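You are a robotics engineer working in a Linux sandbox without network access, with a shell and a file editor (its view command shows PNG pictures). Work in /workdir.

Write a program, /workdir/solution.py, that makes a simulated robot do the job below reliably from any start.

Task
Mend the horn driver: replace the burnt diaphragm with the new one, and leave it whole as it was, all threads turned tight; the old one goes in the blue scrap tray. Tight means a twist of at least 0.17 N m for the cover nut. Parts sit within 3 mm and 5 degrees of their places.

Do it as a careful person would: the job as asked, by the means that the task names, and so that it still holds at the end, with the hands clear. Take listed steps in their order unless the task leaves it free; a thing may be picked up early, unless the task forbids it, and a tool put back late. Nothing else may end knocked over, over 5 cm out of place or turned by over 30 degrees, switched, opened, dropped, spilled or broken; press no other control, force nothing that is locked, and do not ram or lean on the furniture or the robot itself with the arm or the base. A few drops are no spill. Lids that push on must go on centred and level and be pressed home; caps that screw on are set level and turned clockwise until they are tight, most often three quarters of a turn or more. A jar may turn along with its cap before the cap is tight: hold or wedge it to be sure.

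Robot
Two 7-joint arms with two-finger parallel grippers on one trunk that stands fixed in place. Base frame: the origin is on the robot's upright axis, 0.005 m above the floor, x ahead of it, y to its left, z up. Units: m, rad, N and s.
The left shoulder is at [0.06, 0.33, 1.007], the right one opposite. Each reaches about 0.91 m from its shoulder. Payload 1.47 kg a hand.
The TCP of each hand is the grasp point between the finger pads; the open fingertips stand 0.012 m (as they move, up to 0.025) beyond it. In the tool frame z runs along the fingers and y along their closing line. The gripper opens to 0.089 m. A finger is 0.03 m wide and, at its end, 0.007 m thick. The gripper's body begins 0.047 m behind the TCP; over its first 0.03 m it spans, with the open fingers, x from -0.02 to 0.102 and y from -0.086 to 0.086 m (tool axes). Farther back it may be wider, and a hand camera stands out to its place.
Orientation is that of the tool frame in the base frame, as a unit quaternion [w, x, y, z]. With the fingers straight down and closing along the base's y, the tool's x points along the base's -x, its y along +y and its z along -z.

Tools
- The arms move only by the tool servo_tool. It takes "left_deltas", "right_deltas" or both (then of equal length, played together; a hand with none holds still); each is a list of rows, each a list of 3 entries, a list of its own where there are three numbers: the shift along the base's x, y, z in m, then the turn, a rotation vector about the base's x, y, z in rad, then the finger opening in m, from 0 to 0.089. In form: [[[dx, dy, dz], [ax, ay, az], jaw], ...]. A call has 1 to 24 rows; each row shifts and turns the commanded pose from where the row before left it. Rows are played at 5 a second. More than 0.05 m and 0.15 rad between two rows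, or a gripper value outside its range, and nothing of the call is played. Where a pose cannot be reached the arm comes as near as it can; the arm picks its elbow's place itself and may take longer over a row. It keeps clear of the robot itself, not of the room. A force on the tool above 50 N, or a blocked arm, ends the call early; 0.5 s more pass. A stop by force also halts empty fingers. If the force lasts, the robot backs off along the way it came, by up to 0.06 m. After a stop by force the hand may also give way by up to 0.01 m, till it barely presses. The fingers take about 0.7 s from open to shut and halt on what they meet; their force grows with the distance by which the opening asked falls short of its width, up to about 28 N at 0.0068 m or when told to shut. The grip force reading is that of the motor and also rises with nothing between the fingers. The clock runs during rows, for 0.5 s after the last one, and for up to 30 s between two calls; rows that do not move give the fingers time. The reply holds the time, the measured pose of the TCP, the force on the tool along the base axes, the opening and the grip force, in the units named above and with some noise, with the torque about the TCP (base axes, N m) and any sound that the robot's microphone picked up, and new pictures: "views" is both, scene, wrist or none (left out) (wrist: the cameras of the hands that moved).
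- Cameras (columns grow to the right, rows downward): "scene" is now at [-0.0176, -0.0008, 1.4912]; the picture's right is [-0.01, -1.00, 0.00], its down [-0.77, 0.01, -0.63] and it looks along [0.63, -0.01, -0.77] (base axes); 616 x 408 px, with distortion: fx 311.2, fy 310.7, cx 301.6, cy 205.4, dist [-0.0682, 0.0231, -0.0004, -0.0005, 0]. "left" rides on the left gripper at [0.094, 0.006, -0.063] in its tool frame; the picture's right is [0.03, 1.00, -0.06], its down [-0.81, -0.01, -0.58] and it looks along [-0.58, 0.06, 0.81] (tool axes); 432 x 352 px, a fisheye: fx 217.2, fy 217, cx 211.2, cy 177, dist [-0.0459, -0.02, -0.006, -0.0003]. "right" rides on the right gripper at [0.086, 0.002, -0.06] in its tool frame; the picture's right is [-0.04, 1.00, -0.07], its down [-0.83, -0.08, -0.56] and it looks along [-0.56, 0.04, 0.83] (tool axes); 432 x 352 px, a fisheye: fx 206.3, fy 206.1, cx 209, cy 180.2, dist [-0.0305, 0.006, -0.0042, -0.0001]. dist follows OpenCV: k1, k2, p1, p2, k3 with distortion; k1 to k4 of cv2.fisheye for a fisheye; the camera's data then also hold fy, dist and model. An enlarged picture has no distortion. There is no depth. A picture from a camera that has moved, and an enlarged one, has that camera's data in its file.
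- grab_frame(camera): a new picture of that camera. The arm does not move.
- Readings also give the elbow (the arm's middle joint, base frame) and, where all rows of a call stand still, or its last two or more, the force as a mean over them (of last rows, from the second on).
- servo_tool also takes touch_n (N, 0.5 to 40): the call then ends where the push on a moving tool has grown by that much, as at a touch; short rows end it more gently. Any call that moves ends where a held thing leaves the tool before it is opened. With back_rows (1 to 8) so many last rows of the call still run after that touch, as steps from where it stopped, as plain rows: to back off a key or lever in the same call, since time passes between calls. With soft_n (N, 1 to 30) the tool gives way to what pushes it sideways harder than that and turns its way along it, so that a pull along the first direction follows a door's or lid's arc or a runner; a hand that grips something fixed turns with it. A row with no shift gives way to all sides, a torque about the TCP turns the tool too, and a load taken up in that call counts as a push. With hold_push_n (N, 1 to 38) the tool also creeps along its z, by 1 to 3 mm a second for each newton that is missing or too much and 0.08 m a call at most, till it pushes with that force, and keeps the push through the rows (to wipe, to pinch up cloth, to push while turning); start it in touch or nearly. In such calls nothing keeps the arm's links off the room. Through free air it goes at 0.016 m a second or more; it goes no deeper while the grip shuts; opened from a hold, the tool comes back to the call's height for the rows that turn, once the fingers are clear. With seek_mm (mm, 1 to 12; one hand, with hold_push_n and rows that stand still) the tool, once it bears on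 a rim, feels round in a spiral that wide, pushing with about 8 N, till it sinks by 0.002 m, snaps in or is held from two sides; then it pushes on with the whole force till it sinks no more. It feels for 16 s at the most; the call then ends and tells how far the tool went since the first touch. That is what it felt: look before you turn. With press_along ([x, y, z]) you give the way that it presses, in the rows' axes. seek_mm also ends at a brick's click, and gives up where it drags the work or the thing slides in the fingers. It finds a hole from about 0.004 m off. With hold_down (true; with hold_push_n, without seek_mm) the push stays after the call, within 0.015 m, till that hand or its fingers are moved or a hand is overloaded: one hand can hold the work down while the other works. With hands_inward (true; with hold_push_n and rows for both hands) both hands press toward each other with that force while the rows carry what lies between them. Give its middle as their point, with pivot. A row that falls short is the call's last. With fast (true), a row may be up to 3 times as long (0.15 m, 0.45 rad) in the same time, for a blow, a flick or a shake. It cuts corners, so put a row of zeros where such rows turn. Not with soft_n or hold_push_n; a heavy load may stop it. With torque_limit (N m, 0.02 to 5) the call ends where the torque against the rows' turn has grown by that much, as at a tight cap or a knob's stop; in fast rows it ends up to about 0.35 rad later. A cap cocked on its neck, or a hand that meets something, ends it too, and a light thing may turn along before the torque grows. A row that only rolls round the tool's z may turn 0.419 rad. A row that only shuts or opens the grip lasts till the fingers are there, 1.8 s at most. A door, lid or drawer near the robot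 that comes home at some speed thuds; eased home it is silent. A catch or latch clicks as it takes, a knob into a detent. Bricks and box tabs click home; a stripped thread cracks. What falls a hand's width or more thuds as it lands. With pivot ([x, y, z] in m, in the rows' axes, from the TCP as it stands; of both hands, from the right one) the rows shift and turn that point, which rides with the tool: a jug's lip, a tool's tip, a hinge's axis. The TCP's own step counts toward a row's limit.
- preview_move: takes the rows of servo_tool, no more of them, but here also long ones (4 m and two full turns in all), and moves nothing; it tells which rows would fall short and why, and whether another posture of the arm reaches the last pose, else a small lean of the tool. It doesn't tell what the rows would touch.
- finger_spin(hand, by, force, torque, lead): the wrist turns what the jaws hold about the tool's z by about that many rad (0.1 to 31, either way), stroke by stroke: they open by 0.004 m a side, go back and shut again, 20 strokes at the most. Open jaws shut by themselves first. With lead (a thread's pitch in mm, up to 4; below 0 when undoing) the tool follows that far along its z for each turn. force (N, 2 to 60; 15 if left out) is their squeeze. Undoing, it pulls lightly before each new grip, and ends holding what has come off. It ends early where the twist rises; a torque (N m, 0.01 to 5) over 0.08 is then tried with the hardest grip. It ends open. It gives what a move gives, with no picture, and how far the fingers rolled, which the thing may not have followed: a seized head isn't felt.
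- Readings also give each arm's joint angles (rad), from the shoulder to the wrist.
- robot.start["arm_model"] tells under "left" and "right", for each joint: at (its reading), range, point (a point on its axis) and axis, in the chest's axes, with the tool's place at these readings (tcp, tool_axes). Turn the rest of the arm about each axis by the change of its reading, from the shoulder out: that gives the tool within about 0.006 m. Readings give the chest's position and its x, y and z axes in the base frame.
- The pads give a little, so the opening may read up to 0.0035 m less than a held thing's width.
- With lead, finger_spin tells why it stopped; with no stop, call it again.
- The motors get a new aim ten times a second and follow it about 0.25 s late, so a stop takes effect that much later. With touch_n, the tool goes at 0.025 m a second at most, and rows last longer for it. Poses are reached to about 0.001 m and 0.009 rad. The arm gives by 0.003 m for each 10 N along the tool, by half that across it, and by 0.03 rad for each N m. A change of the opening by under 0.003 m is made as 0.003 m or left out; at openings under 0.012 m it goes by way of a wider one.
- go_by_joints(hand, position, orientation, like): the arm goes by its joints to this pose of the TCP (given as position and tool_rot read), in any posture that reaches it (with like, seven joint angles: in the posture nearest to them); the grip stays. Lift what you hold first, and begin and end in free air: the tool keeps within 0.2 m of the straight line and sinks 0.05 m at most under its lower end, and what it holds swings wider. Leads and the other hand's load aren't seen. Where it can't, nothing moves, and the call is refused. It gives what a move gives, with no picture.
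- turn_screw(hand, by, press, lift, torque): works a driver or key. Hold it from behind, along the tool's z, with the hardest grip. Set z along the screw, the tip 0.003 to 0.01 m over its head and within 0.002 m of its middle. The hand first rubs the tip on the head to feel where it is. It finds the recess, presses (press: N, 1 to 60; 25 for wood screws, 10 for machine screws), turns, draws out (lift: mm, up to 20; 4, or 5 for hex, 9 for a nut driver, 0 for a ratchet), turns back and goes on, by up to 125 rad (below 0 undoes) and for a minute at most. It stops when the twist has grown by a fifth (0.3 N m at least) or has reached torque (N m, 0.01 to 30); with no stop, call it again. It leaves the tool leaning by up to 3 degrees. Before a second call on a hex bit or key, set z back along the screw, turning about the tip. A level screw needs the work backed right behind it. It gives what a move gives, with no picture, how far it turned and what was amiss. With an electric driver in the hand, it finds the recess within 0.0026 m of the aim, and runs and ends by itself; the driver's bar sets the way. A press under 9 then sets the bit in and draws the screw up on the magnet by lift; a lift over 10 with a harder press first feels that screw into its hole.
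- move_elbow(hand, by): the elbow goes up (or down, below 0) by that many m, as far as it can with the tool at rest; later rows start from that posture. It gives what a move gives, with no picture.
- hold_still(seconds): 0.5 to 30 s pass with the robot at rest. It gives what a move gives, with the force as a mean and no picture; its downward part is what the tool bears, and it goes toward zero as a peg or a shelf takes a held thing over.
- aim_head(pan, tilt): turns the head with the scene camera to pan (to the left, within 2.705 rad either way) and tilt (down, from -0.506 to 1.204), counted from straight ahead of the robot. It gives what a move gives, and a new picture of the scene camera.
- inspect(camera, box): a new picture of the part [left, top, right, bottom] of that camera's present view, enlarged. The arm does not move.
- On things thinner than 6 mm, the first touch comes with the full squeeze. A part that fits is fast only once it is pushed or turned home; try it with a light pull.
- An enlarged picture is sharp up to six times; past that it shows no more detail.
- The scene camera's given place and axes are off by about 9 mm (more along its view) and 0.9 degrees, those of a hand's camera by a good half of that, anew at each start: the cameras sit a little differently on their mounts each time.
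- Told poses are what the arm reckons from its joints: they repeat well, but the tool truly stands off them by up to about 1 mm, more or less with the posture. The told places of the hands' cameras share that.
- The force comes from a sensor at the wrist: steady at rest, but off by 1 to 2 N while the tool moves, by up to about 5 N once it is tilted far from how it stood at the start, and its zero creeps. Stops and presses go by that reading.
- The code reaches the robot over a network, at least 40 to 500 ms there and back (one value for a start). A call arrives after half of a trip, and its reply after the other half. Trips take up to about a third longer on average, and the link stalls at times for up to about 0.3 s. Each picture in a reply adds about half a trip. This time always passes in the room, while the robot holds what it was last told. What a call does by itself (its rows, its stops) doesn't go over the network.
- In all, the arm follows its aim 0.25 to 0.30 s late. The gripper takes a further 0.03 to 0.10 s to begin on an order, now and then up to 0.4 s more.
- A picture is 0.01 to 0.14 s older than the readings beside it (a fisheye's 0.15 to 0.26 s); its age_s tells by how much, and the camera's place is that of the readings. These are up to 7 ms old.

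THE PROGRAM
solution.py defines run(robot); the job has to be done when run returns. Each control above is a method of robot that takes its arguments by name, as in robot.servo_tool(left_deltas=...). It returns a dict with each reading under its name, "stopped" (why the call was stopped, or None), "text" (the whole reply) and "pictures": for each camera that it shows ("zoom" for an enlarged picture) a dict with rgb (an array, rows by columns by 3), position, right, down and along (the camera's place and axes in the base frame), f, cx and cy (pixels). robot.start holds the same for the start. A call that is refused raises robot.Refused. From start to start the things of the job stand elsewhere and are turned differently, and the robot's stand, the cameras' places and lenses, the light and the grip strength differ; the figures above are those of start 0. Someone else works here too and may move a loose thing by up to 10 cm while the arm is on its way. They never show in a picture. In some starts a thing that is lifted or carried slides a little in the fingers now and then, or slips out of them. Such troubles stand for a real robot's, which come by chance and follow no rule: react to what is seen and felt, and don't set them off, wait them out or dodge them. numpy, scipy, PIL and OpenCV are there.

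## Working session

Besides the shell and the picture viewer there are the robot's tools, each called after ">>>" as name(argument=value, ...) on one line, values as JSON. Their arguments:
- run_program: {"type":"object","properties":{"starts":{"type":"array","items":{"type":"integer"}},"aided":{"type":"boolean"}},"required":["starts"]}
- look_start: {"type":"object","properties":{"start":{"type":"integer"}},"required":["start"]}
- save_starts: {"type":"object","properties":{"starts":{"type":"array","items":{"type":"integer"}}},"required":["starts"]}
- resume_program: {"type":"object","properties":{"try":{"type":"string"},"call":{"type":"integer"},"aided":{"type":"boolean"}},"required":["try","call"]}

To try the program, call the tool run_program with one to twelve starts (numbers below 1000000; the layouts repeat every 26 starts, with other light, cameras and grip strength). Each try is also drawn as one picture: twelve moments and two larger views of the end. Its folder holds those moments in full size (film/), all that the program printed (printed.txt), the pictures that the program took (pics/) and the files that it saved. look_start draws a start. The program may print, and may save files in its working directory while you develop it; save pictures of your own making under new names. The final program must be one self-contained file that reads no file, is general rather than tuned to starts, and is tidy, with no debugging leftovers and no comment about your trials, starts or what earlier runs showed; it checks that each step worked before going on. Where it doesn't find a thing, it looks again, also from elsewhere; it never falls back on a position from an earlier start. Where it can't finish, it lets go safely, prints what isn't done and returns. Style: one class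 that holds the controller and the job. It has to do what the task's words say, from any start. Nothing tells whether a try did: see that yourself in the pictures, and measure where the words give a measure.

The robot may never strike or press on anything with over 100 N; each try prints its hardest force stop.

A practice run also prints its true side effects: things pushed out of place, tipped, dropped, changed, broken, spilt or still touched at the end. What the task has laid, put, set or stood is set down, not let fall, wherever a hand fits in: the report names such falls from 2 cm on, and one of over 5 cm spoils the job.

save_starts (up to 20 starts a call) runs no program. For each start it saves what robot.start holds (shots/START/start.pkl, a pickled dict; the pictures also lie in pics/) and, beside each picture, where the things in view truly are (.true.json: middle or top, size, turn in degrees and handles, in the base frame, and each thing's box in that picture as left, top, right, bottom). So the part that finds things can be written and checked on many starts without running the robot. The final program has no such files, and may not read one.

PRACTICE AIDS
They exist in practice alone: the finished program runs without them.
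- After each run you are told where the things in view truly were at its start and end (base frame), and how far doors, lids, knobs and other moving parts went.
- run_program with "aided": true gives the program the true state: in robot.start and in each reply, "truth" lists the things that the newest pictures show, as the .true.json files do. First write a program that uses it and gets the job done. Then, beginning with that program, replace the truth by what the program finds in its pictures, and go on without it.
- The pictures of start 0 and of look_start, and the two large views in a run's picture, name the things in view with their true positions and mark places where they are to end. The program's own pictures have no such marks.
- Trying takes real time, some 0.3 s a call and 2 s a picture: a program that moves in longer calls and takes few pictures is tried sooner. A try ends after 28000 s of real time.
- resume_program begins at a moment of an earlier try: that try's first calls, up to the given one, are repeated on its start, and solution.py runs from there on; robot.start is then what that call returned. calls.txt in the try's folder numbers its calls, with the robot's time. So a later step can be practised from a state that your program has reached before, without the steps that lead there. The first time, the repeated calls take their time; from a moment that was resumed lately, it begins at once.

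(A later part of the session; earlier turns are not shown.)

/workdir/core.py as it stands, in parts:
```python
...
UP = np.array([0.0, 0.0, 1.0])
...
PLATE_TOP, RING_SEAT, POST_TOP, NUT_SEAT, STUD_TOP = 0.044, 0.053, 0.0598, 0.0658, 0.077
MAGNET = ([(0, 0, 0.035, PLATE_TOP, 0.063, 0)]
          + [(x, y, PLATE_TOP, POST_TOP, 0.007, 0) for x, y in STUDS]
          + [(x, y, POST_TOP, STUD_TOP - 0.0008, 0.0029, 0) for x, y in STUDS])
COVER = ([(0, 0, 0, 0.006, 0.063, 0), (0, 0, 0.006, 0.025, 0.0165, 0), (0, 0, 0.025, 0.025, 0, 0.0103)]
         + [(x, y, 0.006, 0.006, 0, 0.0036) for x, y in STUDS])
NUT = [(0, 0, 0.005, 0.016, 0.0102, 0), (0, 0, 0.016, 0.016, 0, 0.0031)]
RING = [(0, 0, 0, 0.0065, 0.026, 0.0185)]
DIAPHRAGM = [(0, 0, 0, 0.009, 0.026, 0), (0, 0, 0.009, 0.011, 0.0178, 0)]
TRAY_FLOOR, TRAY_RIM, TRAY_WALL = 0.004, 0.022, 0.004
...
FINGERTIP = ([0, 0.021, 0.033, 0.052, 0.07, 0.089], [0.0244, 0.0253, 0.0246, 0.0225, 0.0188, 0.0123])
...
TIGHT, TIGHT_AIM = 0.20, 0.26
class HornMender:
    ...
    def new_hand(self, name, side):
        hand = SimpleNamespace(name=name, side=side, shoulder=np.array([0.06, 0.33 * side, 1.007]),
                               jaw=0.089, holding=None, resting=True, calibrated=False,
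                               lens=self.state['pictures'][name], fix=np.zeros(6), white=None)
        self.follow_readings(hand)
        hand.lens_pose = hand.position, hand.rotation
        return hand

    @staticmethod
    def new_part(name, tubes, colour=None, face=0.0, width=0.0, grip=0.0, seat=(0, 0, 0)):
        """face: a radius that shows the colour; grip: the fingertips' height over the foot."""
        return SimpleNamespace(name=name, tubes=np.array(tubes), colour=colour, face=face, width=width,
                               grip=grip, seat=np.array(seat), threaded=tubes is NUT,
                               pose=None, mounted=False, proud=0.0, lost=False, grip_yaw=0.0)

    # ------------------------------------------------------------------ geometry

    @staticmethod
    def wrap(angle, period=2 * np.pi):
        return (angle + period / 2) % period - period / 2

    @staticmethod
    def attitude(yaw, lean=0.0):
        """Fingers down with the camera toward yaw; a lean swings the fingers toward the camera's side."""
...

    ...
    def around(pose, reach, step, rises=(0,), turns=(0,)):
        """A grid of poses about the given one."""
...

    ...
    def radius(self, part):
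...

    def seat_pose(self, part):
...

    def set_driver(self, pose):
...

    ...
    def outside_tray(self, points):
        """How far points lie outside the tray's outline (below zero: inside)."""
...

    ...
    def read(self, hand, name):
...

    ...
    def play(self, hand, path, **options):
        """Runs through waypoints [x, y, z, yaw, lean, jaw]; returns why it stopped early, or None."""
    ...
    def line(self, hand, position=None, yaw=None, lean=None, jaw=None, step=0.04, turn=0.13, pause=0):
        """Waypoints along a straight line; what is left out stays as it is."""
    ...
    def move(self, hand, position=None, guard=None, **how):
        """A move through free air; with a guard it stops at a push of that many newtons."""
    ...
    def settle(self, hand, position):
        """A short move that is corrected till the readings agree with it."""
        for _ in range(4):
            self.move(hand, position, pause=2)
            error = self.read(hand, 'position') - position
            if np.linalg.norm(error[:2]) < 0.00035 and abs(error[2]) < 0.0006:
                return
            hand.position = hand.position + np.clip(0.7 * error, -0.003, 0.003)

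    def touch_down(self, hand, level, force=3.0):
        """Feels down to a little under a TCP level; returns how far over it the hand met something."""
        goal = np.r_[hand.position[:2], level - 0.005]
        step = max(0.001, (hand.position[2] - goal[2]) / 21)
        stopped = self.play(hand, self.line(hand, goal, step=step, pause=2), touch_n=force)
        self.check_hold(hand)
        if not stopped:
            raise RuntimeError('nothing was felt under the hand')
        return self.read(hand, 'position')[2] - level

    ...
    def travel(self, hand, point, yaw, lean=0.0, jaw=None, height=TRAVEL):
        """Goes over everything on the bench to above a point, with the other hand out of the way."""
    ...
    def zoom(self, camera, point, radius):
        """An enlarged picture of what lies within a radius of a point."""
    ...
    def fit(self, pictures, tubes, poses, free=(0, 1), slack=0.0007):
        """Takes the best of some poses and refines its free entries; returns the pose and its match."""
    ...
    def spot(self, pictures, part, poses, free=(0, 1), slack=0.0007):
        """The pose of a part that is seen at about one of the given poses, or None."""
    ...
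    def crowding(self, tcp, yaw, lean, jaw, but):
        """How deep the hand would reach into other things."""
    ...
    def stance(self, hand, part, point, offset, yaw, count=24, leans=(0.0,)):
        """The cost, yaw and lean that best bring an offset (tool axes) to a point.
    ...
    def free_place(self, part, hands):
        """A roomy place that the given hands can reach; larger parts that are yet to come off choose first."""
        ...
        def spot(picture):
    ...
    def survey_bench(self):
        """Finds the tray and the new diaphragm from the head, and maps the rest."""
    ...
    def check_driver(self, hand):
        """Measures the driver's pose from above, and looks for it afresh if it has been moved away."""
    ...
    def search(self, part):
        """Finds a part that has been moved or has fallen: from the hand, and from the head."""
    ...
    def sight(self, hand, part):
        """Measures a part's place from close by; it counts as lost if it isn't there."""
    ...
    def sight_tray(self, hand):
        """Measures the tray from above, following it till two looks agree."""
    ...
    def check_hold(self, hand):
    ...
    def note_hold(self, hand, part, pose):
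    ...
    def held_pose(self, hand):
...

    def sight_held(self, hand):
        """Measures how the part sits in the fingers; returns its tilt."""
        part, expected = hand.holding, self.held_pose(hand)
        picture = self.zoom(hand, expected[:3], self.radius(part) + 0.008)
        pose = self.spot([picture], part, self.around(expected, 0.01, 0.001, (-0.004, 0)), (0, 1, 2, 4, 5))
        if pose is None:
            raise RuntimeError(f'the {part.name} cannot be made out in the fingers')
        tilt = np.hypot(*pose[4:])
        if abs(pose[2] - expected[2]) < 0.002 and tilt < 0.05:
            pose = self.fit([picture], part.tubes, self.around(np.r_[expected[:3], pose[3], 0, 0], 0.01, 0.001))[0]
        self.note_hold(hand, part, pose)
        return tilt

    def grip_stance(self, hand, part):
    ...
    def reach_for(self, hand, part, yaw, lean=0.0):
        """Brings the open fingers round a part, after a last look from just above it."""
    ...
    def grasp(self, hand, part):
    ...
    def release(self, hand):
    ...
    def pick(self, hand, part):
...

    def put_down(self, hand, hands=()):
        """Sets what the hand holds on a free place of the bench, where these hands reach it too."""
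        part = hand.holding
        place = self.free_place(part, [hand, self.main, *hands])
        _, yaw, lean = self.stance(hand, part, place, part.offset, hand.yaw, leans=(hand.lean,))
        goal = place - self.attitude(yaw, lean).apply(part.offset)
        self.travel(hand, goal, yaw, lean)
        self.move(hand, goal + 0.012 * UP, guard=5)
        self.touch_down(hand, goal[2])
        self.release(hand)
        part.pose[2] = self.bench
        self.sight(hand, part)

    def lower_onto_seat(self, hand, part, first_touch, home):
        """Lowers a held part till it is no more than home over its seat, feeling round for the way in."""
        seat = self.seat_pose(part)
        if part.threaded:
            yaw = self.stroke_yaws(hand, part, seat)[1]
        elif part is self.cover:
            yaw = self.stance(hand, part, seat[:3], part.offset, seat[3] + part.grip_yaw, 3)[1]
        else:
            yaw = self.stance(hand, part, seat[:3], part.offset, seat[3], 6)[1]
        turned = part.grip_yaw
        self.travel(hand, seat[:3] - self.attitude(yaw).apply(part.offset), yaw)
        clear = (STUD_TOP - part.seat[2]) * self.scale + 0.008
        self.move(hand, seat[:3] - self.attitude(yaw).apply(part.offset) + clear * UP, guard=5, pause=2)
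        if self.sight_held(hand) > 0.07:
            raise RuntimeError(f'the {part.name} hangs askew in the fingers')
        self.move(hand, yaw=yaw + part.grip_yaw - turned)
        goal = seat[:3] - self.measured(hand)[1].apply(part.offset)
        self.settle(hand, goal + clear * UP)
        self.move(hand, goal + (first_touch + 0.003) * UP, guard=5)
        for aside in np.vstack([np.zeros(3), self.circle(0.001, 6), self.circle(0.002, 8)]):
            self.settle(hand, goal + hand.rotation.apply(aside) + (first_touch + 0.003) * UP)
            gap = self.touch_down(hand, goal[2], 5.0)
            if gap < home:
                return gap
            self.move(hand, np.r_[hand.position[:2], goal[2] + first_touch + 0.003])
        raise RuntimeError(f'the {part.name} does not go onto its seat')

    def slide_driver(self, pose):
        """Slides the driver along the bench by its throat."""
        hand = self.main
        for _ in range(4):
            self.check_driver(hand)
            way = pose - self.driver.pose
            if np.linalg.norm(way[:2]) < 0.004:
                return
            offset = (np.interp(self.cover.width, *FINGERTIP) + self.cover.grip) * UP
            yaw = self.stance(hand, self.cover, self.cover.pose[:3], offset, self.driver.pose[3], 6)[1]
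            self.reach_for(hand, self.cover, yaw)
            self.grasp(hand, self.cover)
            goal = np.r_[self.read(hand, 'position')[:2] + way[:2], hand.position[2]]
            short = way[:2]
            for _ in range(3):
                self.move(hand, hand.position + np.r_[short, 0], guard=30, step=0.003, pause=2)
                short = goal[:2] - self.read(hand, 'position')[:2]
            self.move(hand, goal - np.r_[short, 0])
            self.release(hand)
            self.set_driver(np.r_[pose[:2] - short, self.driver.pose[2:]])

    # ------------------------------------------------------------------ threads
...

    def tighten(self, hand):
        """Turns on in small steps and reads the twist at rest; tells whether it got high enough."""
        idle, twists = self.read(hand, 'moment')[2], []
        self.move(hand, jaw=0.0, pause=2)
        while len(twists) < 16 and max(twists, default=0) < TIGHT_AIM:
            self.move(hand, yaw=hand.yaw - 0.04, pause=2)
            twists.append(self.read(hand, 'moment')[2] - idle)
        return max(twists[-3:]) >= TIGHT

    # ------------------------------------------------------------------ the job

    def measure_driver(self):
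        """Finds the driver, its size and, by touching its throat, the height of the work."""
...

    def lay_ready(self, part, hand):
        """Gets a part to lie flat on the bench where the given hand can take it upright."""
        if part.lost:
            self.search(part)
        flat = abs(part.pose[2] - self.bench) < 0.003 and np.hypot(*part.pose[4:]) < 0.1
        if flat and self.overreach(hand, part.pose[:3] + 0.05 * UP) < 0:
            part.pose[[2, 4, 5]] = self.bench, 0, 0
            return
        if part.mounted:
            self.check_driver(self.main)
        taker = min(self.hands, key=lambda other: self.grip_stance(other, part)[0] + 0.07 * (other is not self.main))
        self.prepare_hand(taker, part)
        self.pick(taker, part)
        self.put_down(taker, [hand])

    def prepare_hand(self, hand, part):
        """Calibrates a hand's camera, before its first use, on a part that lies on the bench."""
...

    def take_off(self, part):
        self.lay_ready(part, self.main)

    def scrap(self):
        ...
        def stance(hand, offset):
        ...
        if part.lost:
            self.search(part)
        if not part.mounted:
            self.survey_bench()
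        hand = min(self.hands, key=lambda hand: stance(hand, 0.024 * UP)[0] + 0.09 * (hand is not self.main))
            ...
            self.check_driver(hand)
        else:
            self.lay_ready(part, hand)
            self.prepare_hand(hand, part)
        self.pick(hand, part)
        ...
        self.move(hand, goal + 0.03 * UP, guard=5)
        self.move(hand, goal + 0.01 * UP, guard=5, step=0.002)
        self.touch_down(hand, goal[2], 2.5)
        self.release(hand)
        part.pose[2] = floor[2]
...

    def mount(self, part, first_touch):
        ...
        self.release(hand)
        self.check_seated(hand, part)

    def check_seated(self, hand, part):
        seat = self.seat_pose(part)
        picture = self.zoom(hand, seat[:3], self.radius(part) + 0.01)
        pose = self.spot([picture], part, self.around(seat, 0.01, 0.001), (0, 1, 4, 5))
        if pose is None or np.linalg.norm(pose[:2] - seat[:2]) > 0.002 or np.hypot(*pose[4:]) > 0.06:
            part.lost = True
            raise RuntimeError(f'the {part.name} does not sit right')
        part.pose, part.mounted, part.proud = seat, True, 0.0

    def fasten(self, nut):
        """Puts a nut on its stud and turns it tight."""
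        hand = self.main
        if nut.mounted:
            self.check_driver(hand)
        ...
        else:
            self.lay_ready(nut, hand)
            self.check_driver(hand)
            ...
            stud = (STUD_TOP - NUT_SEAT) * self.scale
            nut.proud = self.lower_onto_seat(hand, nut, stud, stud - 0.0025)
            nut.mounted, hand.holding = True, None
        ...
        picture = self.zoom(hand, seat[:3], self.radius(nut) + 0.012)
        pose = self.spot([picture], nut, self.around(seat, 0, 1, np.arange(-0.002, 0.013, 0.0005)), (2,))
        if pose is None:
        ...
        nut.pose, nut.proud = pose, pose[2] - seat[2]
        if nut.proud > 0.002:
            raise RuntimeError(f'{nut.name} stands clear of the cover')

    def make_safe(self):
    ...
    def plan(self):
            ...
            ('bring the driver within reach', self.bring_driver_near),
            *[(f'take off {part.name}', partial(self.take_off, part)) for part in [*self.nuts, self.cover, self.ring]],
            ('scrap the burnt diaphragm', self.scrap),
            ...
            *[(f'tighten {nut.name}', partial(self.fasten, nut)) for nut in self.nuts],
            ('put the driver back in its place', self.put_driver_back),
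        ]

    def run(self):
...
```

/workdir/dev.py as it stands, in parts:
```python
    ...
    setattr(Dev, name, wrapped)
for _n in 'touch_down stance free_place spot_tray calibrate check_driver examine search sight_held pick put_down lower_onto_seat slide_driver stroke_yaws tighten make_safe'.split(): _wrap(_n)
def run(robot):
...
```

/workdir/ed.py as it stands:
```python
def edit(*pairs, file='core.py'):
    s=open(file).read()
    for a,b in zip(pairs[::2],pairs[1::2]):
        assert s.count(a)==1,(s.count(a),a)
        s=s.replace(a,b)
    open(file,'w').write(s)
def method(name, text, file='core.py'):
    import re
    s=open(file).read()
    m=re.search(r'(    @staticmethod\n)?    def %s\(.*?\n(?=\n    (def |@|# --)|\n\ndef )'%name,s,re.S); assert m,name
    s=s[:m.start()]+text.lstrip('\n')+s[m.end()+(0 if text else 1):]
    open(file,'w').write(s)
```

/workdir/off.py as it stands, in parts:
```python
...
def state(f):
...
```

>>> resume_program(try="013_start0", call=440, aided=true)

```text
start 0: the program ran to its end; ended at 1022 s after 150 calls; force stops 0; side effects: none; picture: runs/015_start0/film.png
truly, at the start (base frame, m): horn driver magnet middle [0.604, 0.22, 0.794], turned -137.0 degrees; new diaphragm middle [0.635, 0.013, 0.762], turned -174.0 degrees; throat cover middle [0.603, 0.22, 0.827], turned -137.0 degrees; cover nut middle [0.639, 0.182, 0.829], turned -137.0 degrees; cover nut middle [0.619, 0.269, 0.829], turned -137.0 degrees; cover nut middle [0.553, 0.208, 0.829], turned -34.0 degrees; blue scrap tray top [0.648, -0.153, 0.759], turned -106.0 degrees; spirit bottle cap middle [0.812, 0.396, 0.885], turned -111.0 degrees; cleaning spirit bottle middle [0.812, 0.396, 0.822], turned -111.0 degrees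; steel dish middle [0.753, 0.267, 0.771], turned -36.0 degrees; blue scrap tray middle [0.648, -0.153, 0.767], turned -106.0 degrees
truly, at the end (base frame, m): horn driver magnet middle [0.604, 0.221, 0.794], turned -137.0 degrees; throat cover middle [0.604, 0.221, 0.827], turned -137.0 degrees; cover nut middle [0.639, 0.183, 0.829], turned 172.0 degrees; cover nut middle [0.619, 0.27, 0.829], turned 66.0 degrees; cover nut middle [0.553, 0.209, 0.829], turned -73.0 degrees; burnt diaphragm middle [0.648, -0.152, 0.766], turned -121.0 degrees; blue scrap tray top [0.648, -0.153, 0.759], turned -106.0 degrees; steel dish middle [0.753, 0.267, 0.771], turned -36.0 degrees; blue memory stick middle [0.767, 0.157, 0.759], turned -18.0 degrees; insulating tape middle [0.798, 0.071, 0.764], turned 113.0 degrees; supply volts knob middle [0.855, 0.246, 0.808], turned to -135.0 degrees (shut -135.0, open 135.0); brown capacitor middle [0.739, -0.031, 0.772], turned -43.0 degrees; red fan lead middle [0.856, 0.192, 0.758]; cleaning spirit bottle middle [0.812, 0.396, 0.822], turned -111.0 degrees; spirit bottle cap middle [0.812, 0.396, 0.885], turned -111.0 degrees; black fan lead middle [0.872, 0.191, 0.759]
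truly, parts that move: supply volts knob turns from -135 (shut) to 135 (open) degrees: -135 at the start, -135 to -135 on the way, -135 at the end; supply power switch turns from -11 (shut) to 11 (open) degrees: -11 at the start, -11 to -11 on the way, -11 at the end

open h0 n-62 M0.01 w30.8 |shut h0 n-62 M-0.03 w21.3 | h-3 n-62 M0.12 w20.6 | h-6 n-62 M0.07 w20.6 | h-8 n-62 M0.04 w20.6 | h-11 n-62 M0.03 w20.3 | h-14 n-62 M0.01 w20.3 | h-17 n-62 M-0.06 w19.9 | h-20 n-62 M0.07 w19.6 | h-22 n-63 M0.21 w19.6 | h-25 n-64 M0.19 w19.6 | h-28 n-67 M0.27 w19.6 | h-31 n-69 M0.36 w19.6 | h-34 n-71 M0.33 w19.9 | h-36 n-72 M0.32 w19.9 | h-39 n-72 M0.30 w20.3 |
open h-0 n-72 M0.01 w31.1 |shut h0 n-72 M0.02 w20.6 | h-2 n-72 M0.23 w20.6 | h-5 n-73 M0.17 w20.6 | h-8 n-73 M0.18 w21.3 | h-11 n-73 M0.12 w21.3 | h-14 n-73 M0.10 w20.6 | h-17 n-73 M0.09 w20.6 | h-20 n-73 M0.05 w20.6 | h-23 n-73 M0.04 w20.3 | h-26 n-73 M0.00 w20.3 | h-29 n-73 M-0.06 w19.9 | h-31 n-73 M0.10 w19.6 | h-34 n-73 M0.26 w19.6 | h-37 n-73 M0.29 w19.9 | h-40 n-73 M0.30 w20.3 |
open h0 n-73 M0.01 w31.1 |shut h0 n-73 M0.09 w20.6 | h3 n-73 M0.00 w20.3 | h6 n-73 M0.06 w19.9 | h9 n-73 M0.10 w19.9 | h11 n-73 M-0.09 w19.6 | h14 n-73 M-0.17 w19.6 | h17 n-72 M-0.33 w19.6 | h19 n-69 M-0.29 w19.9 | h22 n-66 M-0.25 w19.9 | h25 n-63 M-0.20 w19.9 | h28 n-60 M-0.15 w19.9 | h31 n-57 M-0.08 w19.9 | h34 n-54 M-0.12 w19.9 | h37 n-51 M-0.08 w19.9 | h40 n-48 M-0.06 w19.6 | h43 n-45 M-0.03 w19.6 | h46 n-42 M-0.01 w19.6 | h49 n-39 M-0.01 w19.6 | h52 n-36 M-0.02 w19.6 |
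open h0 n-36 M0.01 w30.8 |shut h0 n-40 M0.01 w19.6 | h-3 n-43 M0.04 w19.6 | h-6 n-46 M0.02 w19.6 | h-8 n-49 M0.02 w19.6 | h-11 n-52 M0.12 w19.6 | h-14 n-54 M0.15 w19.6 | h-17 n-57 M0.16 w19.6 | h-19 n-59 M0.22 w19.6 | h-22 n-62 M0.16 w19.6 | h-25 n-64 M0.23 w19.6 | h-28 n-67 M0.20 w19.6 | h-31 n-69 M0.36 w19.6 | h-33 n-71 M0.30 w19.9 | h-37 n-72 M0.32 w19.9 | h-39 n-72 M0.23 w20.3 | h-42 n-73 M0.21 w20.3 | h-45 n-73 M0.24 w20.6 | h-48 n-73 M0.18 w20.6 | h-51 n-73 M0.18 w20.6 | h-54 n-73 M0.17 w21.3 | h-57 n-73 M0.13 w21.3 |
open h0 n-73 M0.01 w30.8 |
```

```bash
cd /workdir && cat > p3.py <<'EOF'
from ed import *
edit('[(0, 0, 0.035, PLATE_TOP, 0.063, 0)]','[(0, 0, 0.0342, PLATE_TOP, 0.0627, 0)]',
'PLATE_TOP, POST_TOP, 0.007, 0)','PLATE_TOP, POST_TOP, 0.0075, 0)',
'STUD_TOP - 0.0008, 0.0029, 0)','STUD_TOP - 0.0008, 0.0028, 0)',
'0.006, 0.006, 0, 0.0036)','0.006, 0.006, 0, 0.0035)',
'RING = [(0, 0, 0, 0.0065, 0.026, 0.0185)]','RING = [(0, 0, 0.0009, 0.0065, 0.0258, 0.0185)]',
'DIAPHRAGM = [(0, 0, 0, 0.009, 0.026, 0), (0, 0, 0.009, 0.011, 0.0178, 0)]','DIAPHRAGM = [(0, 0, 0.0009, 0.0086, 0.0255, 0), (0, 0, 0.0086, 0.0104, 0.0176, 0)]',
'''        for _ in range(4):
            self.move(hand, position, pause=2)''','''        for _ in range(5):
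            self.move(hand, position, pause=2)''',
'np.linalg.norm(error[:2]) < 0.00035 and abs(error[2]) < 0.0006','np.linalg.norm(error[:2]) < 0.0006 and abs(error[2]) < 0.0008',
'stud, stud - 0.0025)','stud, stud - 0.0035)',
"partial(self.take_off, part)) for part in [*self.nuts, self.cover, self.ring]],","partial(self.lay_ready, part))\n              for part in [*self.nuts, self.cover, self.ring]],",
'''    def lay_ready(self, part, hand):
        """Gets a part to lie flat on the bench where the given hand can take it upright."""
''','''    def lay_ready(self, part, hand=None):
        """Gets a part to lie flat on the bench where a hand (the main one unless given) can take it upright."""
        hand = hand or self.main
''',
'''            ('put the driver back in its place', self.put_driver_back),
''','''            ('put the driver back in its place', self.put_driver_back),
            ('see that the burnt diaphragm is still in the tray', self.check_scrapped),
''')
method('take_off','')
method('put_down','''
    def put_down(self, hand, hands=()):
        """Sets what the hand holds on a free place of the bench, where these hands reach it too."""
        part = hand.holding
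        for _ in range(3):
            place = self.free_place(part, [hand, self.main, *hands])
            _, yaw, lean = self.stance(hand, part, place, part.offset, hand.yaw, leans=(hand.lean,))
            goal = place - self.attitude(yaw, lean).apply(part.offset)
            self.travel(hand, goal, yaw, lean)
            blocked = self.play(hand, self.line(hand, goal + 0.05 * UP), touch_n=4.0)
            if not blocked and self.touch_down(hand, goal[2]) < 0.009:
                break
            self.map.room = np.minimum(self.map.room, np.linalg.norm(self.map.points - place, axis=-1) - 0.01)
        self.release(hand)
        part.pose[2] = self.bench
        self.sight(hand, part)
''')
method('slide_driver','''
    def slide_driver(self, pose):
        """Slides the driver along the bench by its throat, bearing most of its weight so that it cannot tip."""
        hand = self.main
        for _ in range(3):
            self.check_driver(hand)
            way = np.r_[pose[:2] - self.driver.pose[:2], 0]
            if np.linalg.norm(way) < 0.005:
                return
            offset = (np.interp(self.cover.width, *FINGERTIP) + self.cover.grip) * UP
            across = np.arctan2(way[0], -way[1])
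            self.reach_for(hand, self.cover, self.stance(hand, self.cover, self.cover.pose[:3], offset, across, 2)[1])
            self.grasp(hand, self.cover)
            goal = self.read(hand, 'position') + way
            self.move(hand, hand.position + 0.005 * UP, step=0.001, pause=2)
            self.move(hand, hand.position + way, guard=15, step=0.003, pause=2)
            self.move(hand, np.r_[self.read(hand, 'position')[:2], goal[2]], step=0.001, pause=2)
            self.set_driver(self.driver.pose + np.r_[(way + self.read(hand, 'position') - goal)[:2], 0, 0, 0, 0])
            self.release(hand)
        raise RuntimeError('the driver does not slide')
''')
method('tighten','''
    def tighten(self, hand):
        """Turns on in small steps, over more than one flat of the nut; tells whether the twist got high enough."""
        idle, twists = self.read(hand, 'moment')[2], [0.0]
        self.move(hand, jaw=0.0, pause=2)
        for _ in range(32):
            self.move(hand, yaw=hand.yaw - 0.04)
            twists.append(self.read(hand, 'moment')[2] - idle)
            if np.mean(twists[-2:]) >= TIGHT_AIM:
                break
        return np.convolve(twists, [0.5, 0.5]).max() >= TIGHT
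''')
method('scrap','''
    def tray_stance(self, hand, offset):
        """The stance for a hand in the tray, with the fingers opening along its length if they can."""
        bearing = self.bearing(hand, self.tray.pose)
        yaw = bearing + self.wrap(self.tray.pose[3] + np.pi / 2 * self.tray.size.argmin() - bearing, np.pi)
        floor = self.tray.pose[:3] + TRAY_FLOOR * UP
        return self.stance(hand, self.old, floor, offset, yaw, leans=np.arange(0, 0.55, 0.05))

    def lay_in_tray(self, hand):
        """Sets the held part on the tray's floor, or as near to it as the open fingers fit in."""
        part = hand.holding
        self.sight_tray(hand)
        _, yaw, lean = self.tray_stance(hand, part.offset)
        floor = self.tray.pose[:3] + TRAY_FLOOR * UP
        goal = floor + self.radius(part) * np.sin(lean) * UP - self.attitude(yaw, lean).apply(part.offset)
        squeeze = min(self.crowding(goal, yaw, lean, part.width * self.scale + 0.009, part), 0.011)
        self.travel(hand, goal, yaw, lean)
        self.move(hand, goal + 0.03 * UP, guard=5)
        if squeeze > 0.003:
            self.move(hand, goal + squeeze * UP, guard=5, step=0.002)
        else:
            self.touch_down(hand, goal[2], 2.5)
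        self.release(hand)
        part.pose[2] = floor[2]
        self.sight(hand, part)
        self.sight_tray(hand)

    def scrap(self):
        """Takes the burnt diaphragm to the tray, by way of the other hand if that reaches it better."""
        part = self.old
        if not part.mounted:
            self.survey_bench()
            self.search(part)
            if self.outside_tray(part.pose) < -0.02 and np.hypot(*part.pose[4:]) < 0.1:
                return
        hand = min(self.hands, key=lambda hand: self.tray_stance(hand, 0.024 * UP)[0] + 0.09 * (hand is not self.main))
        if hand is self.main and part.mounted:
            self.check_driver(hand)
        else:
            self.lay_ready(part, hand)
            self.prepare_hand(hand, part)
        self.pick(hand, part)
        self.lay_in_tray(hand)
        if self.outside_tray(part.pose) > -0.02:
            raise RuntimeError('the burnt diaphragm is not in the tray')

    def check_scrapped(self):
        self.survey_bench()
        floor = self.tray.pose + np.r_[TRAY_FLOOR * UP, 0, 0, 0]
        picture = self.zoom(self.head, floor[:3], 0.08)
        if self.spot([picture], self.old, self.around(floor, 0.03, 0.002), slack=0.002) is None:
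            self.scrap()
''')
method('check_seated','''
    def check_seated(self, hand, part):
        seat = self.seat_pose(part)
        picture = self.zoom(hand, seat[:3], self.radius(part) + 0.01)
        pose = self.spot([picture], part, self.around(seat, 0.01, 0.001), (0, 1, 4, 5))
        if pose is not None and np.hypot(*pose[4:]) < 0.05:
            part.mounted, part.proud = True, 0.0
            self.check_driver(hand)
            if np.linalg.norm(pose[:2] - part.pose[:2]) < 0.0025:
                return
        part.pose, part.mounted, part.lost = seat, False, True
        raise RuntimeError(f'the {part.name} does not sit right')
''')
edit('''self.around(seat, 0, 1, np.arange(-0.002, 0.013, 0.0005)), (2,))''','''self.around(seat, 0.003, 0.001, np.arange(0, 0.012, 0.002)), (0, 1, 2))''',
'''        if nut.proud > 0.002:
            raise RuntimeError(f'{nut.name} stands clear of the cover')''','''        if nut.proud > 0.002:
            self.lay_ready(nut)
            raise RuntimeError(f'{nut.name} jammed clear of the cover')''',
'''        self.lay_ready(part, hand)
        self.check_driver(hand)''','''        self.lay_ready(part)
        self.check_driver(hand)''','self.lay_ready(nut, hand)','self.lay_ready(nut)',
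'''        step = max(0.001, (hand.position[2] - goal[2]) / 21)
''','''        step = max(0.001, (hand.position[2] - goal[2]) / 21)
''')
edit("slide_driver stroke_yaws","slide_driver lay_in_tray stroke_yaws",file='dev.py')
EOF
python3 p3.py && cat core.py dev.py > solution.py && python3 - <<'EOF'
import off,numpy as np,core
for s in range(1,13):
    m=off.state('lay%d.pkl'%s)
    print(s,m.tray.size.round(3),[(np.round(m.tray_stance(h,0.024*core.UP),2).tolist(), round(float(np.degrees(m.wrap(m.tray_stance(h,0.024*core.UP)[1]-m.tray.pose[3]-np.pi/2*m.tray.size.argmin(),np.pi))))) for h in m.hands])
EOF
```

```text
1 [0.098 0.108] [([0.06, 0.1, 0.2], 0), ([0.15, 0.36, 0.5], 15)]
2 [0.117 0.094] [([0.03, 0.19, 0.1], -15), ([0.0, 0.45, 0.0], 0)]
3 [0.123 0.094] [([0.09, -0.87, 0.3], 15), ([0.0, -1.13, 0.0], 0)]
4 [0.104 0.107] [([0.1, -0.92, 0.3], 45), ([0.0, 1.43, 0.0], 0)]
5 [0.102 0.084] [([0.17, -0.38, 0.35], -30), ([0.0, 0.14, 0.0], 0)]
6 [0.113 0.095] [([0.05, -0.05, 0.15], 0), ([0.12, 0.21, 0.4], 15)]
7 [0.106 0.094] [([0.06, 0.05, 0.2], -15), ([0.08, 0.31, 0.25], 0)]
8 [0.116 0.089] [([0.14, -0.24, 0.45], -15), ([0.02, 0.02, 0.05], 0)]
9 [0.115 0.091] [([0.09, -0.21, 0.3], -15), ([0.0, 0.05, 0.0], 0)]
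10 [0.104 0.122] [([0.14, -0.64, 0.45], -60), ([0.0, 0.4, 0.0], 0)]
11 [0.112 0.091] [([0.02, -1.22, 0.05], 0), ([0.0, 1.92, 0.0], 0)]
12 [0.111 0.088] [([0.06, 0.28, 0.2], -30), ([0.08, 0.54, 0.25], -15)]
```

```bash
cd /workdir && cat > p4.py <<'EOF'
from ed import *
method('put_down','''
    def put_down(self, hand, hands=()):
        """Sets what the hand holds on a free place of the bench, where these hands reach it too."""
        part = hand.holding
        for _ in range(3):
            place = self.free_place(part, [hand, self.main, *hands])
            if self.lower_onto_bench(hand, part, place):
                break
            self.map.room = np.minimum(self.map.room, np.linalg.norm(self.map.points - place, axis=-1) - 0.01)
        self.release(hand)
        part.pose[2] = self.bench
        self.sight(hand, part)

    def lower_onto_bench(self, hand, part, place):
        """Lowers a held part till it bears; tells whether that is on the bench, as far as can be seen."""
        _, yaw, lean = self.stance(hand, part, place, part.offset, hand.yaw, leans=(hand.lean,))
        goal = place - self.attitude(yaw, lean).apply(part.offset)
        self.travel(hand, goal, yaw, lean)
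        early = self.play(hand, self.line(hand, goal + 0.012 * UP), touch_n=4.0)
        self.check_hold(hand)
        if not early and self.touch_down(hand, goal[2]) < 0.004:
            return True
        return not self.sight_held(hand) or part.pose[2] - self.radius(part) * self.tilt(part.pose) < self.bench + 0.004
''')
method('sight_held','''
    def sight_held(self, hand):
        """Measures how the part sits in the fingers; tells whether it could be made out."""
        part, expected = hand.holding, self.held_pose(hand)
        picture = self.zoom(hand, expected[:3], self.radius(part) + 0.008)
        pose = self.spot([picture], part, self.around(expected, 0.01, 0.001, (-0.004, 0)), (0, 1, 2, 4, 5))
        if pose is None:
            return False
        if abs(pose[2] - expected[2]) < 0.0012 and self.tilt(pose) < 0.03:
            pose = self.fit([picture], part.tubes, self.around(np.r_[expected[:3], pose[3], 0, 0], 0.01, 0.001))[0]
        self.note_hold(hand, part, pose)
        return True
''')
edit('''    @staticmethod
    def along(yaw):''','''    @staticmethod
    def tilt(pose):
        return np.hypot(pose[4], pose[5])

    @staticmethod
    def along(yaw):''',
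'if self.sight_held(hand) > 0.07:','if not self.sight_held(hand) or self.tilt(part.pose) > 0.07:',
'< 0.003 and np.hypot(*part.pose[4:]) < 0.1','< 0.003 and self.tilt(part.pose) < 0.1',
'-0.02 and np.hypot(*part.pose[4:]) < 0.1','-0.02 and self.tilt(part.pose) < 0.1',
'np.hypot(*pose[4:]) < 0.05','self.tilt(pose) < 0.05',
'''        squeeze = min(self.crowding(goal, yaw, lean, part.width * self.scale + 0.009, part), 0.011)
''','',
'''        if squeeze > 0.003:
            self.move(hand, goal + squeeze * UP, guard=5, step=0.002)
        else:
''','''        self.move(hand, goal + 0.01 * UP, guard=5, step=0.002)
        if self.crowding(goal, yaw, lean, part.width * self.scale + 0.009, part) < 0.003:
''',
'"""Sets the held part on the tray\'s floor, or as near to it as the open fingers fit in."""','"""Sets the held part on the tray\'s floor, or just over it where open fingers would jam between the walls."""')
EOF
python3 p4.py && cat core.py dev.py > solution.py && python3 -c "import solution"
```

```text
(no output)
```

>>> run_program(starts=[1,3,4,10,11,12], aided=true)

```text
start 1: the program ran to its end; ended at 1706 s after 747 calls; force stops 0; side effects: none; picture: runs/016_start1/film.png
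truly, at the start (base frame, m): horn driver magnet middle [0.718, 0.341, 0.791], turned -91.0 degrees; new diaphragm middle [0.756, 0.23, 0.76], turned 172.0 degrees; throat cover middle [0.717, 0.341, 0.825], turned -91.0 degrees; cover nut middle [0.77, 0.341, 0.827], turned -91.0 degrees; cover nut middle [0.692, 0.387, 0.827], turned -91.0 degrees; cover nut middle [0.691, 0.297, 0.827], turned 77.0 degrees; blue scrap tray top [0.78, 0.077, 0.757], turned -84.0 degrees
truly, at the end (base frame, m): horn driver magnet middle [0.712, 0.344, 0.791], turned -93.0 degrees; new diaphragm middle [0.712, 0.344, 0.804], turned -135.0 degrees; spacer ring middle [0.713, 0.344, 0.809], turned -93.0 degrees; throat cover middle [0.712, 0.344, 0.825], turned -93.0 degrees; cover nut middle [0.764, 0.341, 0.827], turned -86.0 degrees; cover nut middle [0.688, 0.391, 0.827], turned -148.0 degrees; cover nut middle [0.683, 0.3, 0.827], turned 118.0 degrees; burnt diaphragm middle [0.778, 0.075, 0.764], turned -85.0 degrees; blue scrap tray top [0.78, 0.077, 0.757], turned -84.0 degrees
truly, parts that move: supply volts knob turns from -135 (shut) to 135 (open) degrees: -135 at the start, -135 to -135 on the way, -135 at the end; supply power switch turns from -11 (shut) to 11 (open) degrees: -11 at the start, -11 to -11 on the way, -11 at the end
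 515 1258.5   SETBACK slide_driver RuntimeError("stopped in row 5 (left hand): the force on the tool changed by as much as was asked; the commanded po
 563 1350.1   SETBACK slide_driver RuntimeError('the driver does not slide')
 610 1437.4   SETBACK slide_driver RuntimeError("stopped in row 5 (left hand): the force on the tool changed by as much as was asked; the commanded po
 656 1527.2   SETBACK slide_driver RuntimeError('the driver does not slide')
 699 1611.6   SETBACK slide_driver RuntimeError('the driver does not slide')
 743 1696.5   SETBACK slide_driver RuntimeError('the driver does not slide')
Not done: put the driver back in its place, see that the burnt diaphragm is still in the tray

start 3: the program ran to its end; ended at 1021 s after 453 calls; force stops 0; side effects: none; picture: runs/016_start3/film.png
truly, at the start (base frame, m): horn driver magnet middle [0.605, 0.109, 0.794], turned -84.0 degrees; new diaphragm middle [0.602, -0.171, 0.763], turned 151.0 degrees; throat cover middle [0.605, 0.109, 0.828], turned -84.0 degrees; cover nut middle [0.657, 0.114, 0.829], turned -84.0 degrees; cover nut middle [0.575, 0.151, 0.831], turned 3.0 degrees; cover nut middle [0.584, 0.061, 0.83], turned -110.0 degrees; blue scrap tray top [0.706, -0.103, 0.759], turned -155.0 degrees; blue scrap tray middle [0.706, -0.103, 0.766], turned -155.0 degrees
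truly, at the end (base frame, m): horn driver magnet middle [0.604, 0.109, 0.794], turned -84.0 degrees; new diaphragm middle [0.604, 0.109, 0.807], turned -170.0 degrees; spacer ring middle [0.604, 0.109, 0.812], turned -84.0 degrees; throat cover middle [0.603, 0.109, 0.828], turned -84.0 degrees; cover nut middle [0.655, 0.114, 0.829], turned 106.0 degrees; cover nut middle [0.574, 0.151, 0.829], turned -71.0 degrees; cover nut middle [0.583, 0.062, 0.829], turned 41.0 degrees; burnt diaphragm middle [0.703, -0.1, 0.766], turned -139.0 degrees; blue scrap tray top [0.706, -0.103, 0.759], turned -155.0 degrees
truly, parts that move: supply volts knob turns from -135 (shut) to 135 (open) degrees: -135 at the start, -135 to -135 on the way, -135 at the end; supply power switch turns from -11 (shut) to 11 (open) degrees: -11 at the start, -11 to -11 on the way, -11 at the end
The horn driver is mended.

start 4: the program ran to its end; ended at 769 s after 332 calls; force stops 0; side effects: none; picture: runs/016_start4/film.png
truly, at the start (base frame, m): horn driver magnet middle [0.652, 0.103, 0.809], turned -103.0 degrees; new diaphragm middle [0.58, 0.021, 0.777], turned -4.0 degrees; throat cover middle [0.652, 0.104, 0.844], turned -103.0 degrees; cover nut middle [0.704, 0.092, 0.847], turned 139.0 degrees; cover nut middle [0.636, 0.155, 0.847], turned 138.0 degrees; cover nut middle [0.615, 0.064, 0.846], turned -103.0 degrees; blue scrap tray top [0.718, -0.094, 0.773], turned -98.0 degrees
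truly, at the end (base frame, m): horn driver magnet middle [0.652, 0.103, 0.809], turned -102.0 degrees; new diaphragm middle [0.58, 0.021, 0.777], turned -4.0 degrees; spacer ring middle [0.588, -0.13, 0.773], turned -102.0 degrees; throat cover middle [0.65, 0.265, 0.782], turned -87.0 degrees; cover nut middle [0.75, 0.219, 0.778], turned -152.0 degrees; cover nut middle [0.669, -0.001, 0.78], turned -89.0 degrees; cover nut middle [0.569, 0.195, 0.778], turned 96.0 degrees; burnt diaphragm middle [0.559, -0.156, 0.781], turned -23.0 degrees; blue scrap tray top [0.718, -0.094, 0.773], turned -98.0 degrees
truly, parts that move: supply volts knob turns from -135 (shut) to 135 (open) degrees: -135 at the start, -135 to -135 on the way, -135 at the end; supply power switch turns from -11 (shut) to 11 (open) degrees: -11 at the start, -11 to -11 on the way, -11 at the end
 182  465.7   SETBACK calibrate RuntimeError('the burnt diaphragm is not where it was seen')
 225  555.1   SETBACK calibrate RuntimeError('the burnt diaphragm is not where it was seen')
 246  596.9   SETBACK pick RuntimeError("stopped in row 8 (left hand): the force on the tool changed by as much as was asked; the commanded pose now l
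 274  652.5   SETBACK calibrate RuntimeError('the burnt diaphragm is not where it was seen')
 301  705.1   SETBACK calibrate RuntimeError('the burnt diaphragm is not where it was seen')
 327  758.8    SETBACK touch_down RuntimeError('the burnt diaphragm slipped out of the fingers')
Not done: scrap the burnt diaphragm, fit the new diaphragm, fit the spacer ring, fit the cover, tighten nut 1, tighten nut 2, tighten nut 3, put the driver back in its place, see that the burnt diaphr

start 10: the program ran to its end; ended at 1180 s after 612 calls; force stops 0; side effects: none; picture: runs/016_start10/film.png
truly, at the start (base frame, m): horn driver magnet middle [0.711, 0.058, 0.792], turned -96.0 degrees; new diaphragm middle [0.627, -0.153, 0.761], turned -9.0 degrees; throat cover middle [0.711, 0.058, 0.826], turned -96.0 degrees; cover nut middle [0.763, 0.052, 0.828], turned -4.0 degrees; cover nut middle [0.69, 0.105, 0.828], turned -35.0 degrees; cover nut middle [0.68, 0.016, 0.827], turned -96.0 degrees; blue scrap tray top [0.59, -0.293, 0.757], turned -66.0 degrees; blue scrap tray middle [0.59, -0.293, 0.764], turned -66.0 degrees; brown capacitor middle [0.722, -0.284, 0.769], turned -111.0 degrees
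truly, at the end (base frame, m): horn driver magnet middle [0.651, 0.053, 0.792], turned -87.0 degrees; new diaphragm middle [0.652, 0.052, 0.805], turned -7.0 degrees; throat cover middle [0.652, 0.052, 0.826], turned -87.0 degrees; cover nut middle [0.703, 0.056, 0.827], turned 33.0 degrees; cover nut middle [0.623, 0.096, 0.827], turned -151.0 degrees; cover nut middle [0.628, 0.006, 0.827], turned 65.0 degrees; burnt diaphragm middle [0.586, -0.294, 0.764], turned 154.0 degrees; blue scrap tray top [0.59, -0.293, 0.757], turned -66.0 degrees
truly, parts that move: supply power switch turns from -11 (shut) to 11 (open) degrees: -11 at the start, -11 to -11 on the way, -11 at the end; supply volts knob turns from -135 (shut) to 135 (open) degrees: -135 at the start, -135 to -135 on the way, -135 at the end
  77  139.3   SETBACK slide_driver RuntimeError('the driver does not slide')
 531 1061.8   SETBACK slide_driver RuntimeError("stopped in row 5 (left hand): the force on the tool changed by as much as was asked; the commanded po
 547 1084.6   SETBACK slide_driver RuntimeError("stopped in row 5 (left hand): the force on the tool changed by as much as was asked; the commanded po
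 562 1105.9   SETBACK slide_driver RuntimeError("stopped in row 5 (left hand): the force on the tool changed by as much as was asked; the commanded po
 577 1127.2   SETBACK slide_driver RuntimeError("stopped in row 5 (left hand): the force on the tool changed by as much as was asked; the commanded po
 592 1149.4   SETBACK slide_driver RuntimeError("stopped in row 5 (left hand): the force on the tool changed by as much as was asked; the commanded po
Not done: put the driver back in its place, see that the burnt diaphragm is still in the tray

start 11: the program ran to its end; ended at 1027 s after 501 calls; force stops 0; side effects: none; picture: runs/016_start11/film.png
truly, at the start (base frame, m): horn driver magnet middle [0.628, 0.26, 0.803], turned -41.0 degrees; new diaphragm middle [0.73, -0.055, 0.771], turned 40.0 degrees; throat cover middle [0.628, 0.26, 0.838], turned -41.0 degrees; cover nut middle [0.663, 0.3, 0.839], turned -41.0 degrees; cover nut middle [0.576, 0.27, 0.839], turned 45.0 degrees; cover nut middle [0.645, 0.21, 0.841], turned 59.0 degrees; blue scrap tray top [0.626, -0.09, 0.768], turned 19.0 degrees; blue scrap tray middle [0.626, -0.09, 0.774], turned 19.0 degrees; spirit bottle cap middle [0.778, 0.459, 0.894], turned -64.0 degrees; steel dish middle [0.743, 0.349, 0.783], turned -68.0 degrees; cleaning spirit bottle middle [0.778, 0.459, 0.831], turned -64.0 degrees; insulating tape middle [0.775, 0.071, 0.773], turned -79.0 degrees; brown capacitor middle [0.797, -0.043, 0.78], turned -105.0 degrees; green capacitor middle [0.779, -0.123, 0.774], turned -57.0 degrees
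truly, at the end (base frame, m): horn driver magnet middle [0.626, 0.26, 0.803], turned -41.0 degrees; throat cover middle [0.626, 0.259, 0.838], turned -40.0 degrees; cover nut middle [0.661, 0.3, 0.839], turned -99.0 degrees; cover nut middle [0.574, 0.27, 0.839], turned -13.0 degrees; cover nut middle [0.644, 0.21, 0.839], turned 119.0 degrees; burnt diaphragm middle [0.628, -0.09, 0.775], turned -144.0 degrees; blue scrap tray top [0.626, -0.09, 0.768], turned 19.0 degrees
truly, parts that move: supply power switch turns from -11 (shut) to 11 (open) degrees: -11 at the start, -11 to -11 on the way, -11 at the end; supply volts knob turns from -135 (shut) to 135 (open) degrees: -135 at the start, -135 to -135 on the way, -135 at the end
The horn driver is mended.

start 12: the program ran to its end; ended at 1006 s after 439 calls; force stops 0; side effects: none; picture: runs/016_start12/film.png
truly, at the start (base frame, m): horn driver magnet middle [0.602, 0.329, 0.806], turned -124.0 degrees; new diaphragm middle [0.633, 0.128, 0.774], turned -37.0 degrees; throat cover middle [0.602, 0.33, 0.84], turned -124.0 degrees; cover nut middle [0.645, 0.3, 0.841], turned -124.0 degrees; cover nut middle [0.606, 0.382, 0.841], turned -124.0 degrees; cover nut middle [0.555, 0.306, 0.842], turned 30.0 degrees; blue scrap tray top [0.743, 0.032, 0.771], turned 136.0 degrees; blue scrap tray middle [0.743, 0.032, 0.778], turned 136.0 degrees
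truly, at the end (base frame, m): horn driver magnet middle [0.601, 0.329, 0.806], turned -125.0 degrees; new diaphragm middle [0.6, 0.328, 0.819], turned 10.0 degrees; spacer ring middle [0.601, 0.329, 0.824], turned -125.0 degrees; throat cover middle [0.6, 0.329, 0.84], turned -125.0 degrees; cover nut middle [0.644, 0.298, 0.841], turned 77.0 degrees; cover nut middle [0.606, 0.381, 0.841], turned -79.0 degrees; cover nut middle [0.553, 0.307, 0.841], turned 80.0 degrees; burnt diaphragm middle [0.742, 0.032, 0.778], turned -59.0 degrees; blue scrap tray top [0.743, 0.032, 0.771], turned 136.0 degrees
truly, parts that move: supply volts knob turns from -135 (shut) to 135 (open) degrees: -135 at the start, -135 to -135 on the way, -135 at the end; supply power switch turns from -11 (shut) to 11 (open) degrees: -11 at the start, -11 to -11 on the way, -11 at the end
The horn driver is mended.
```

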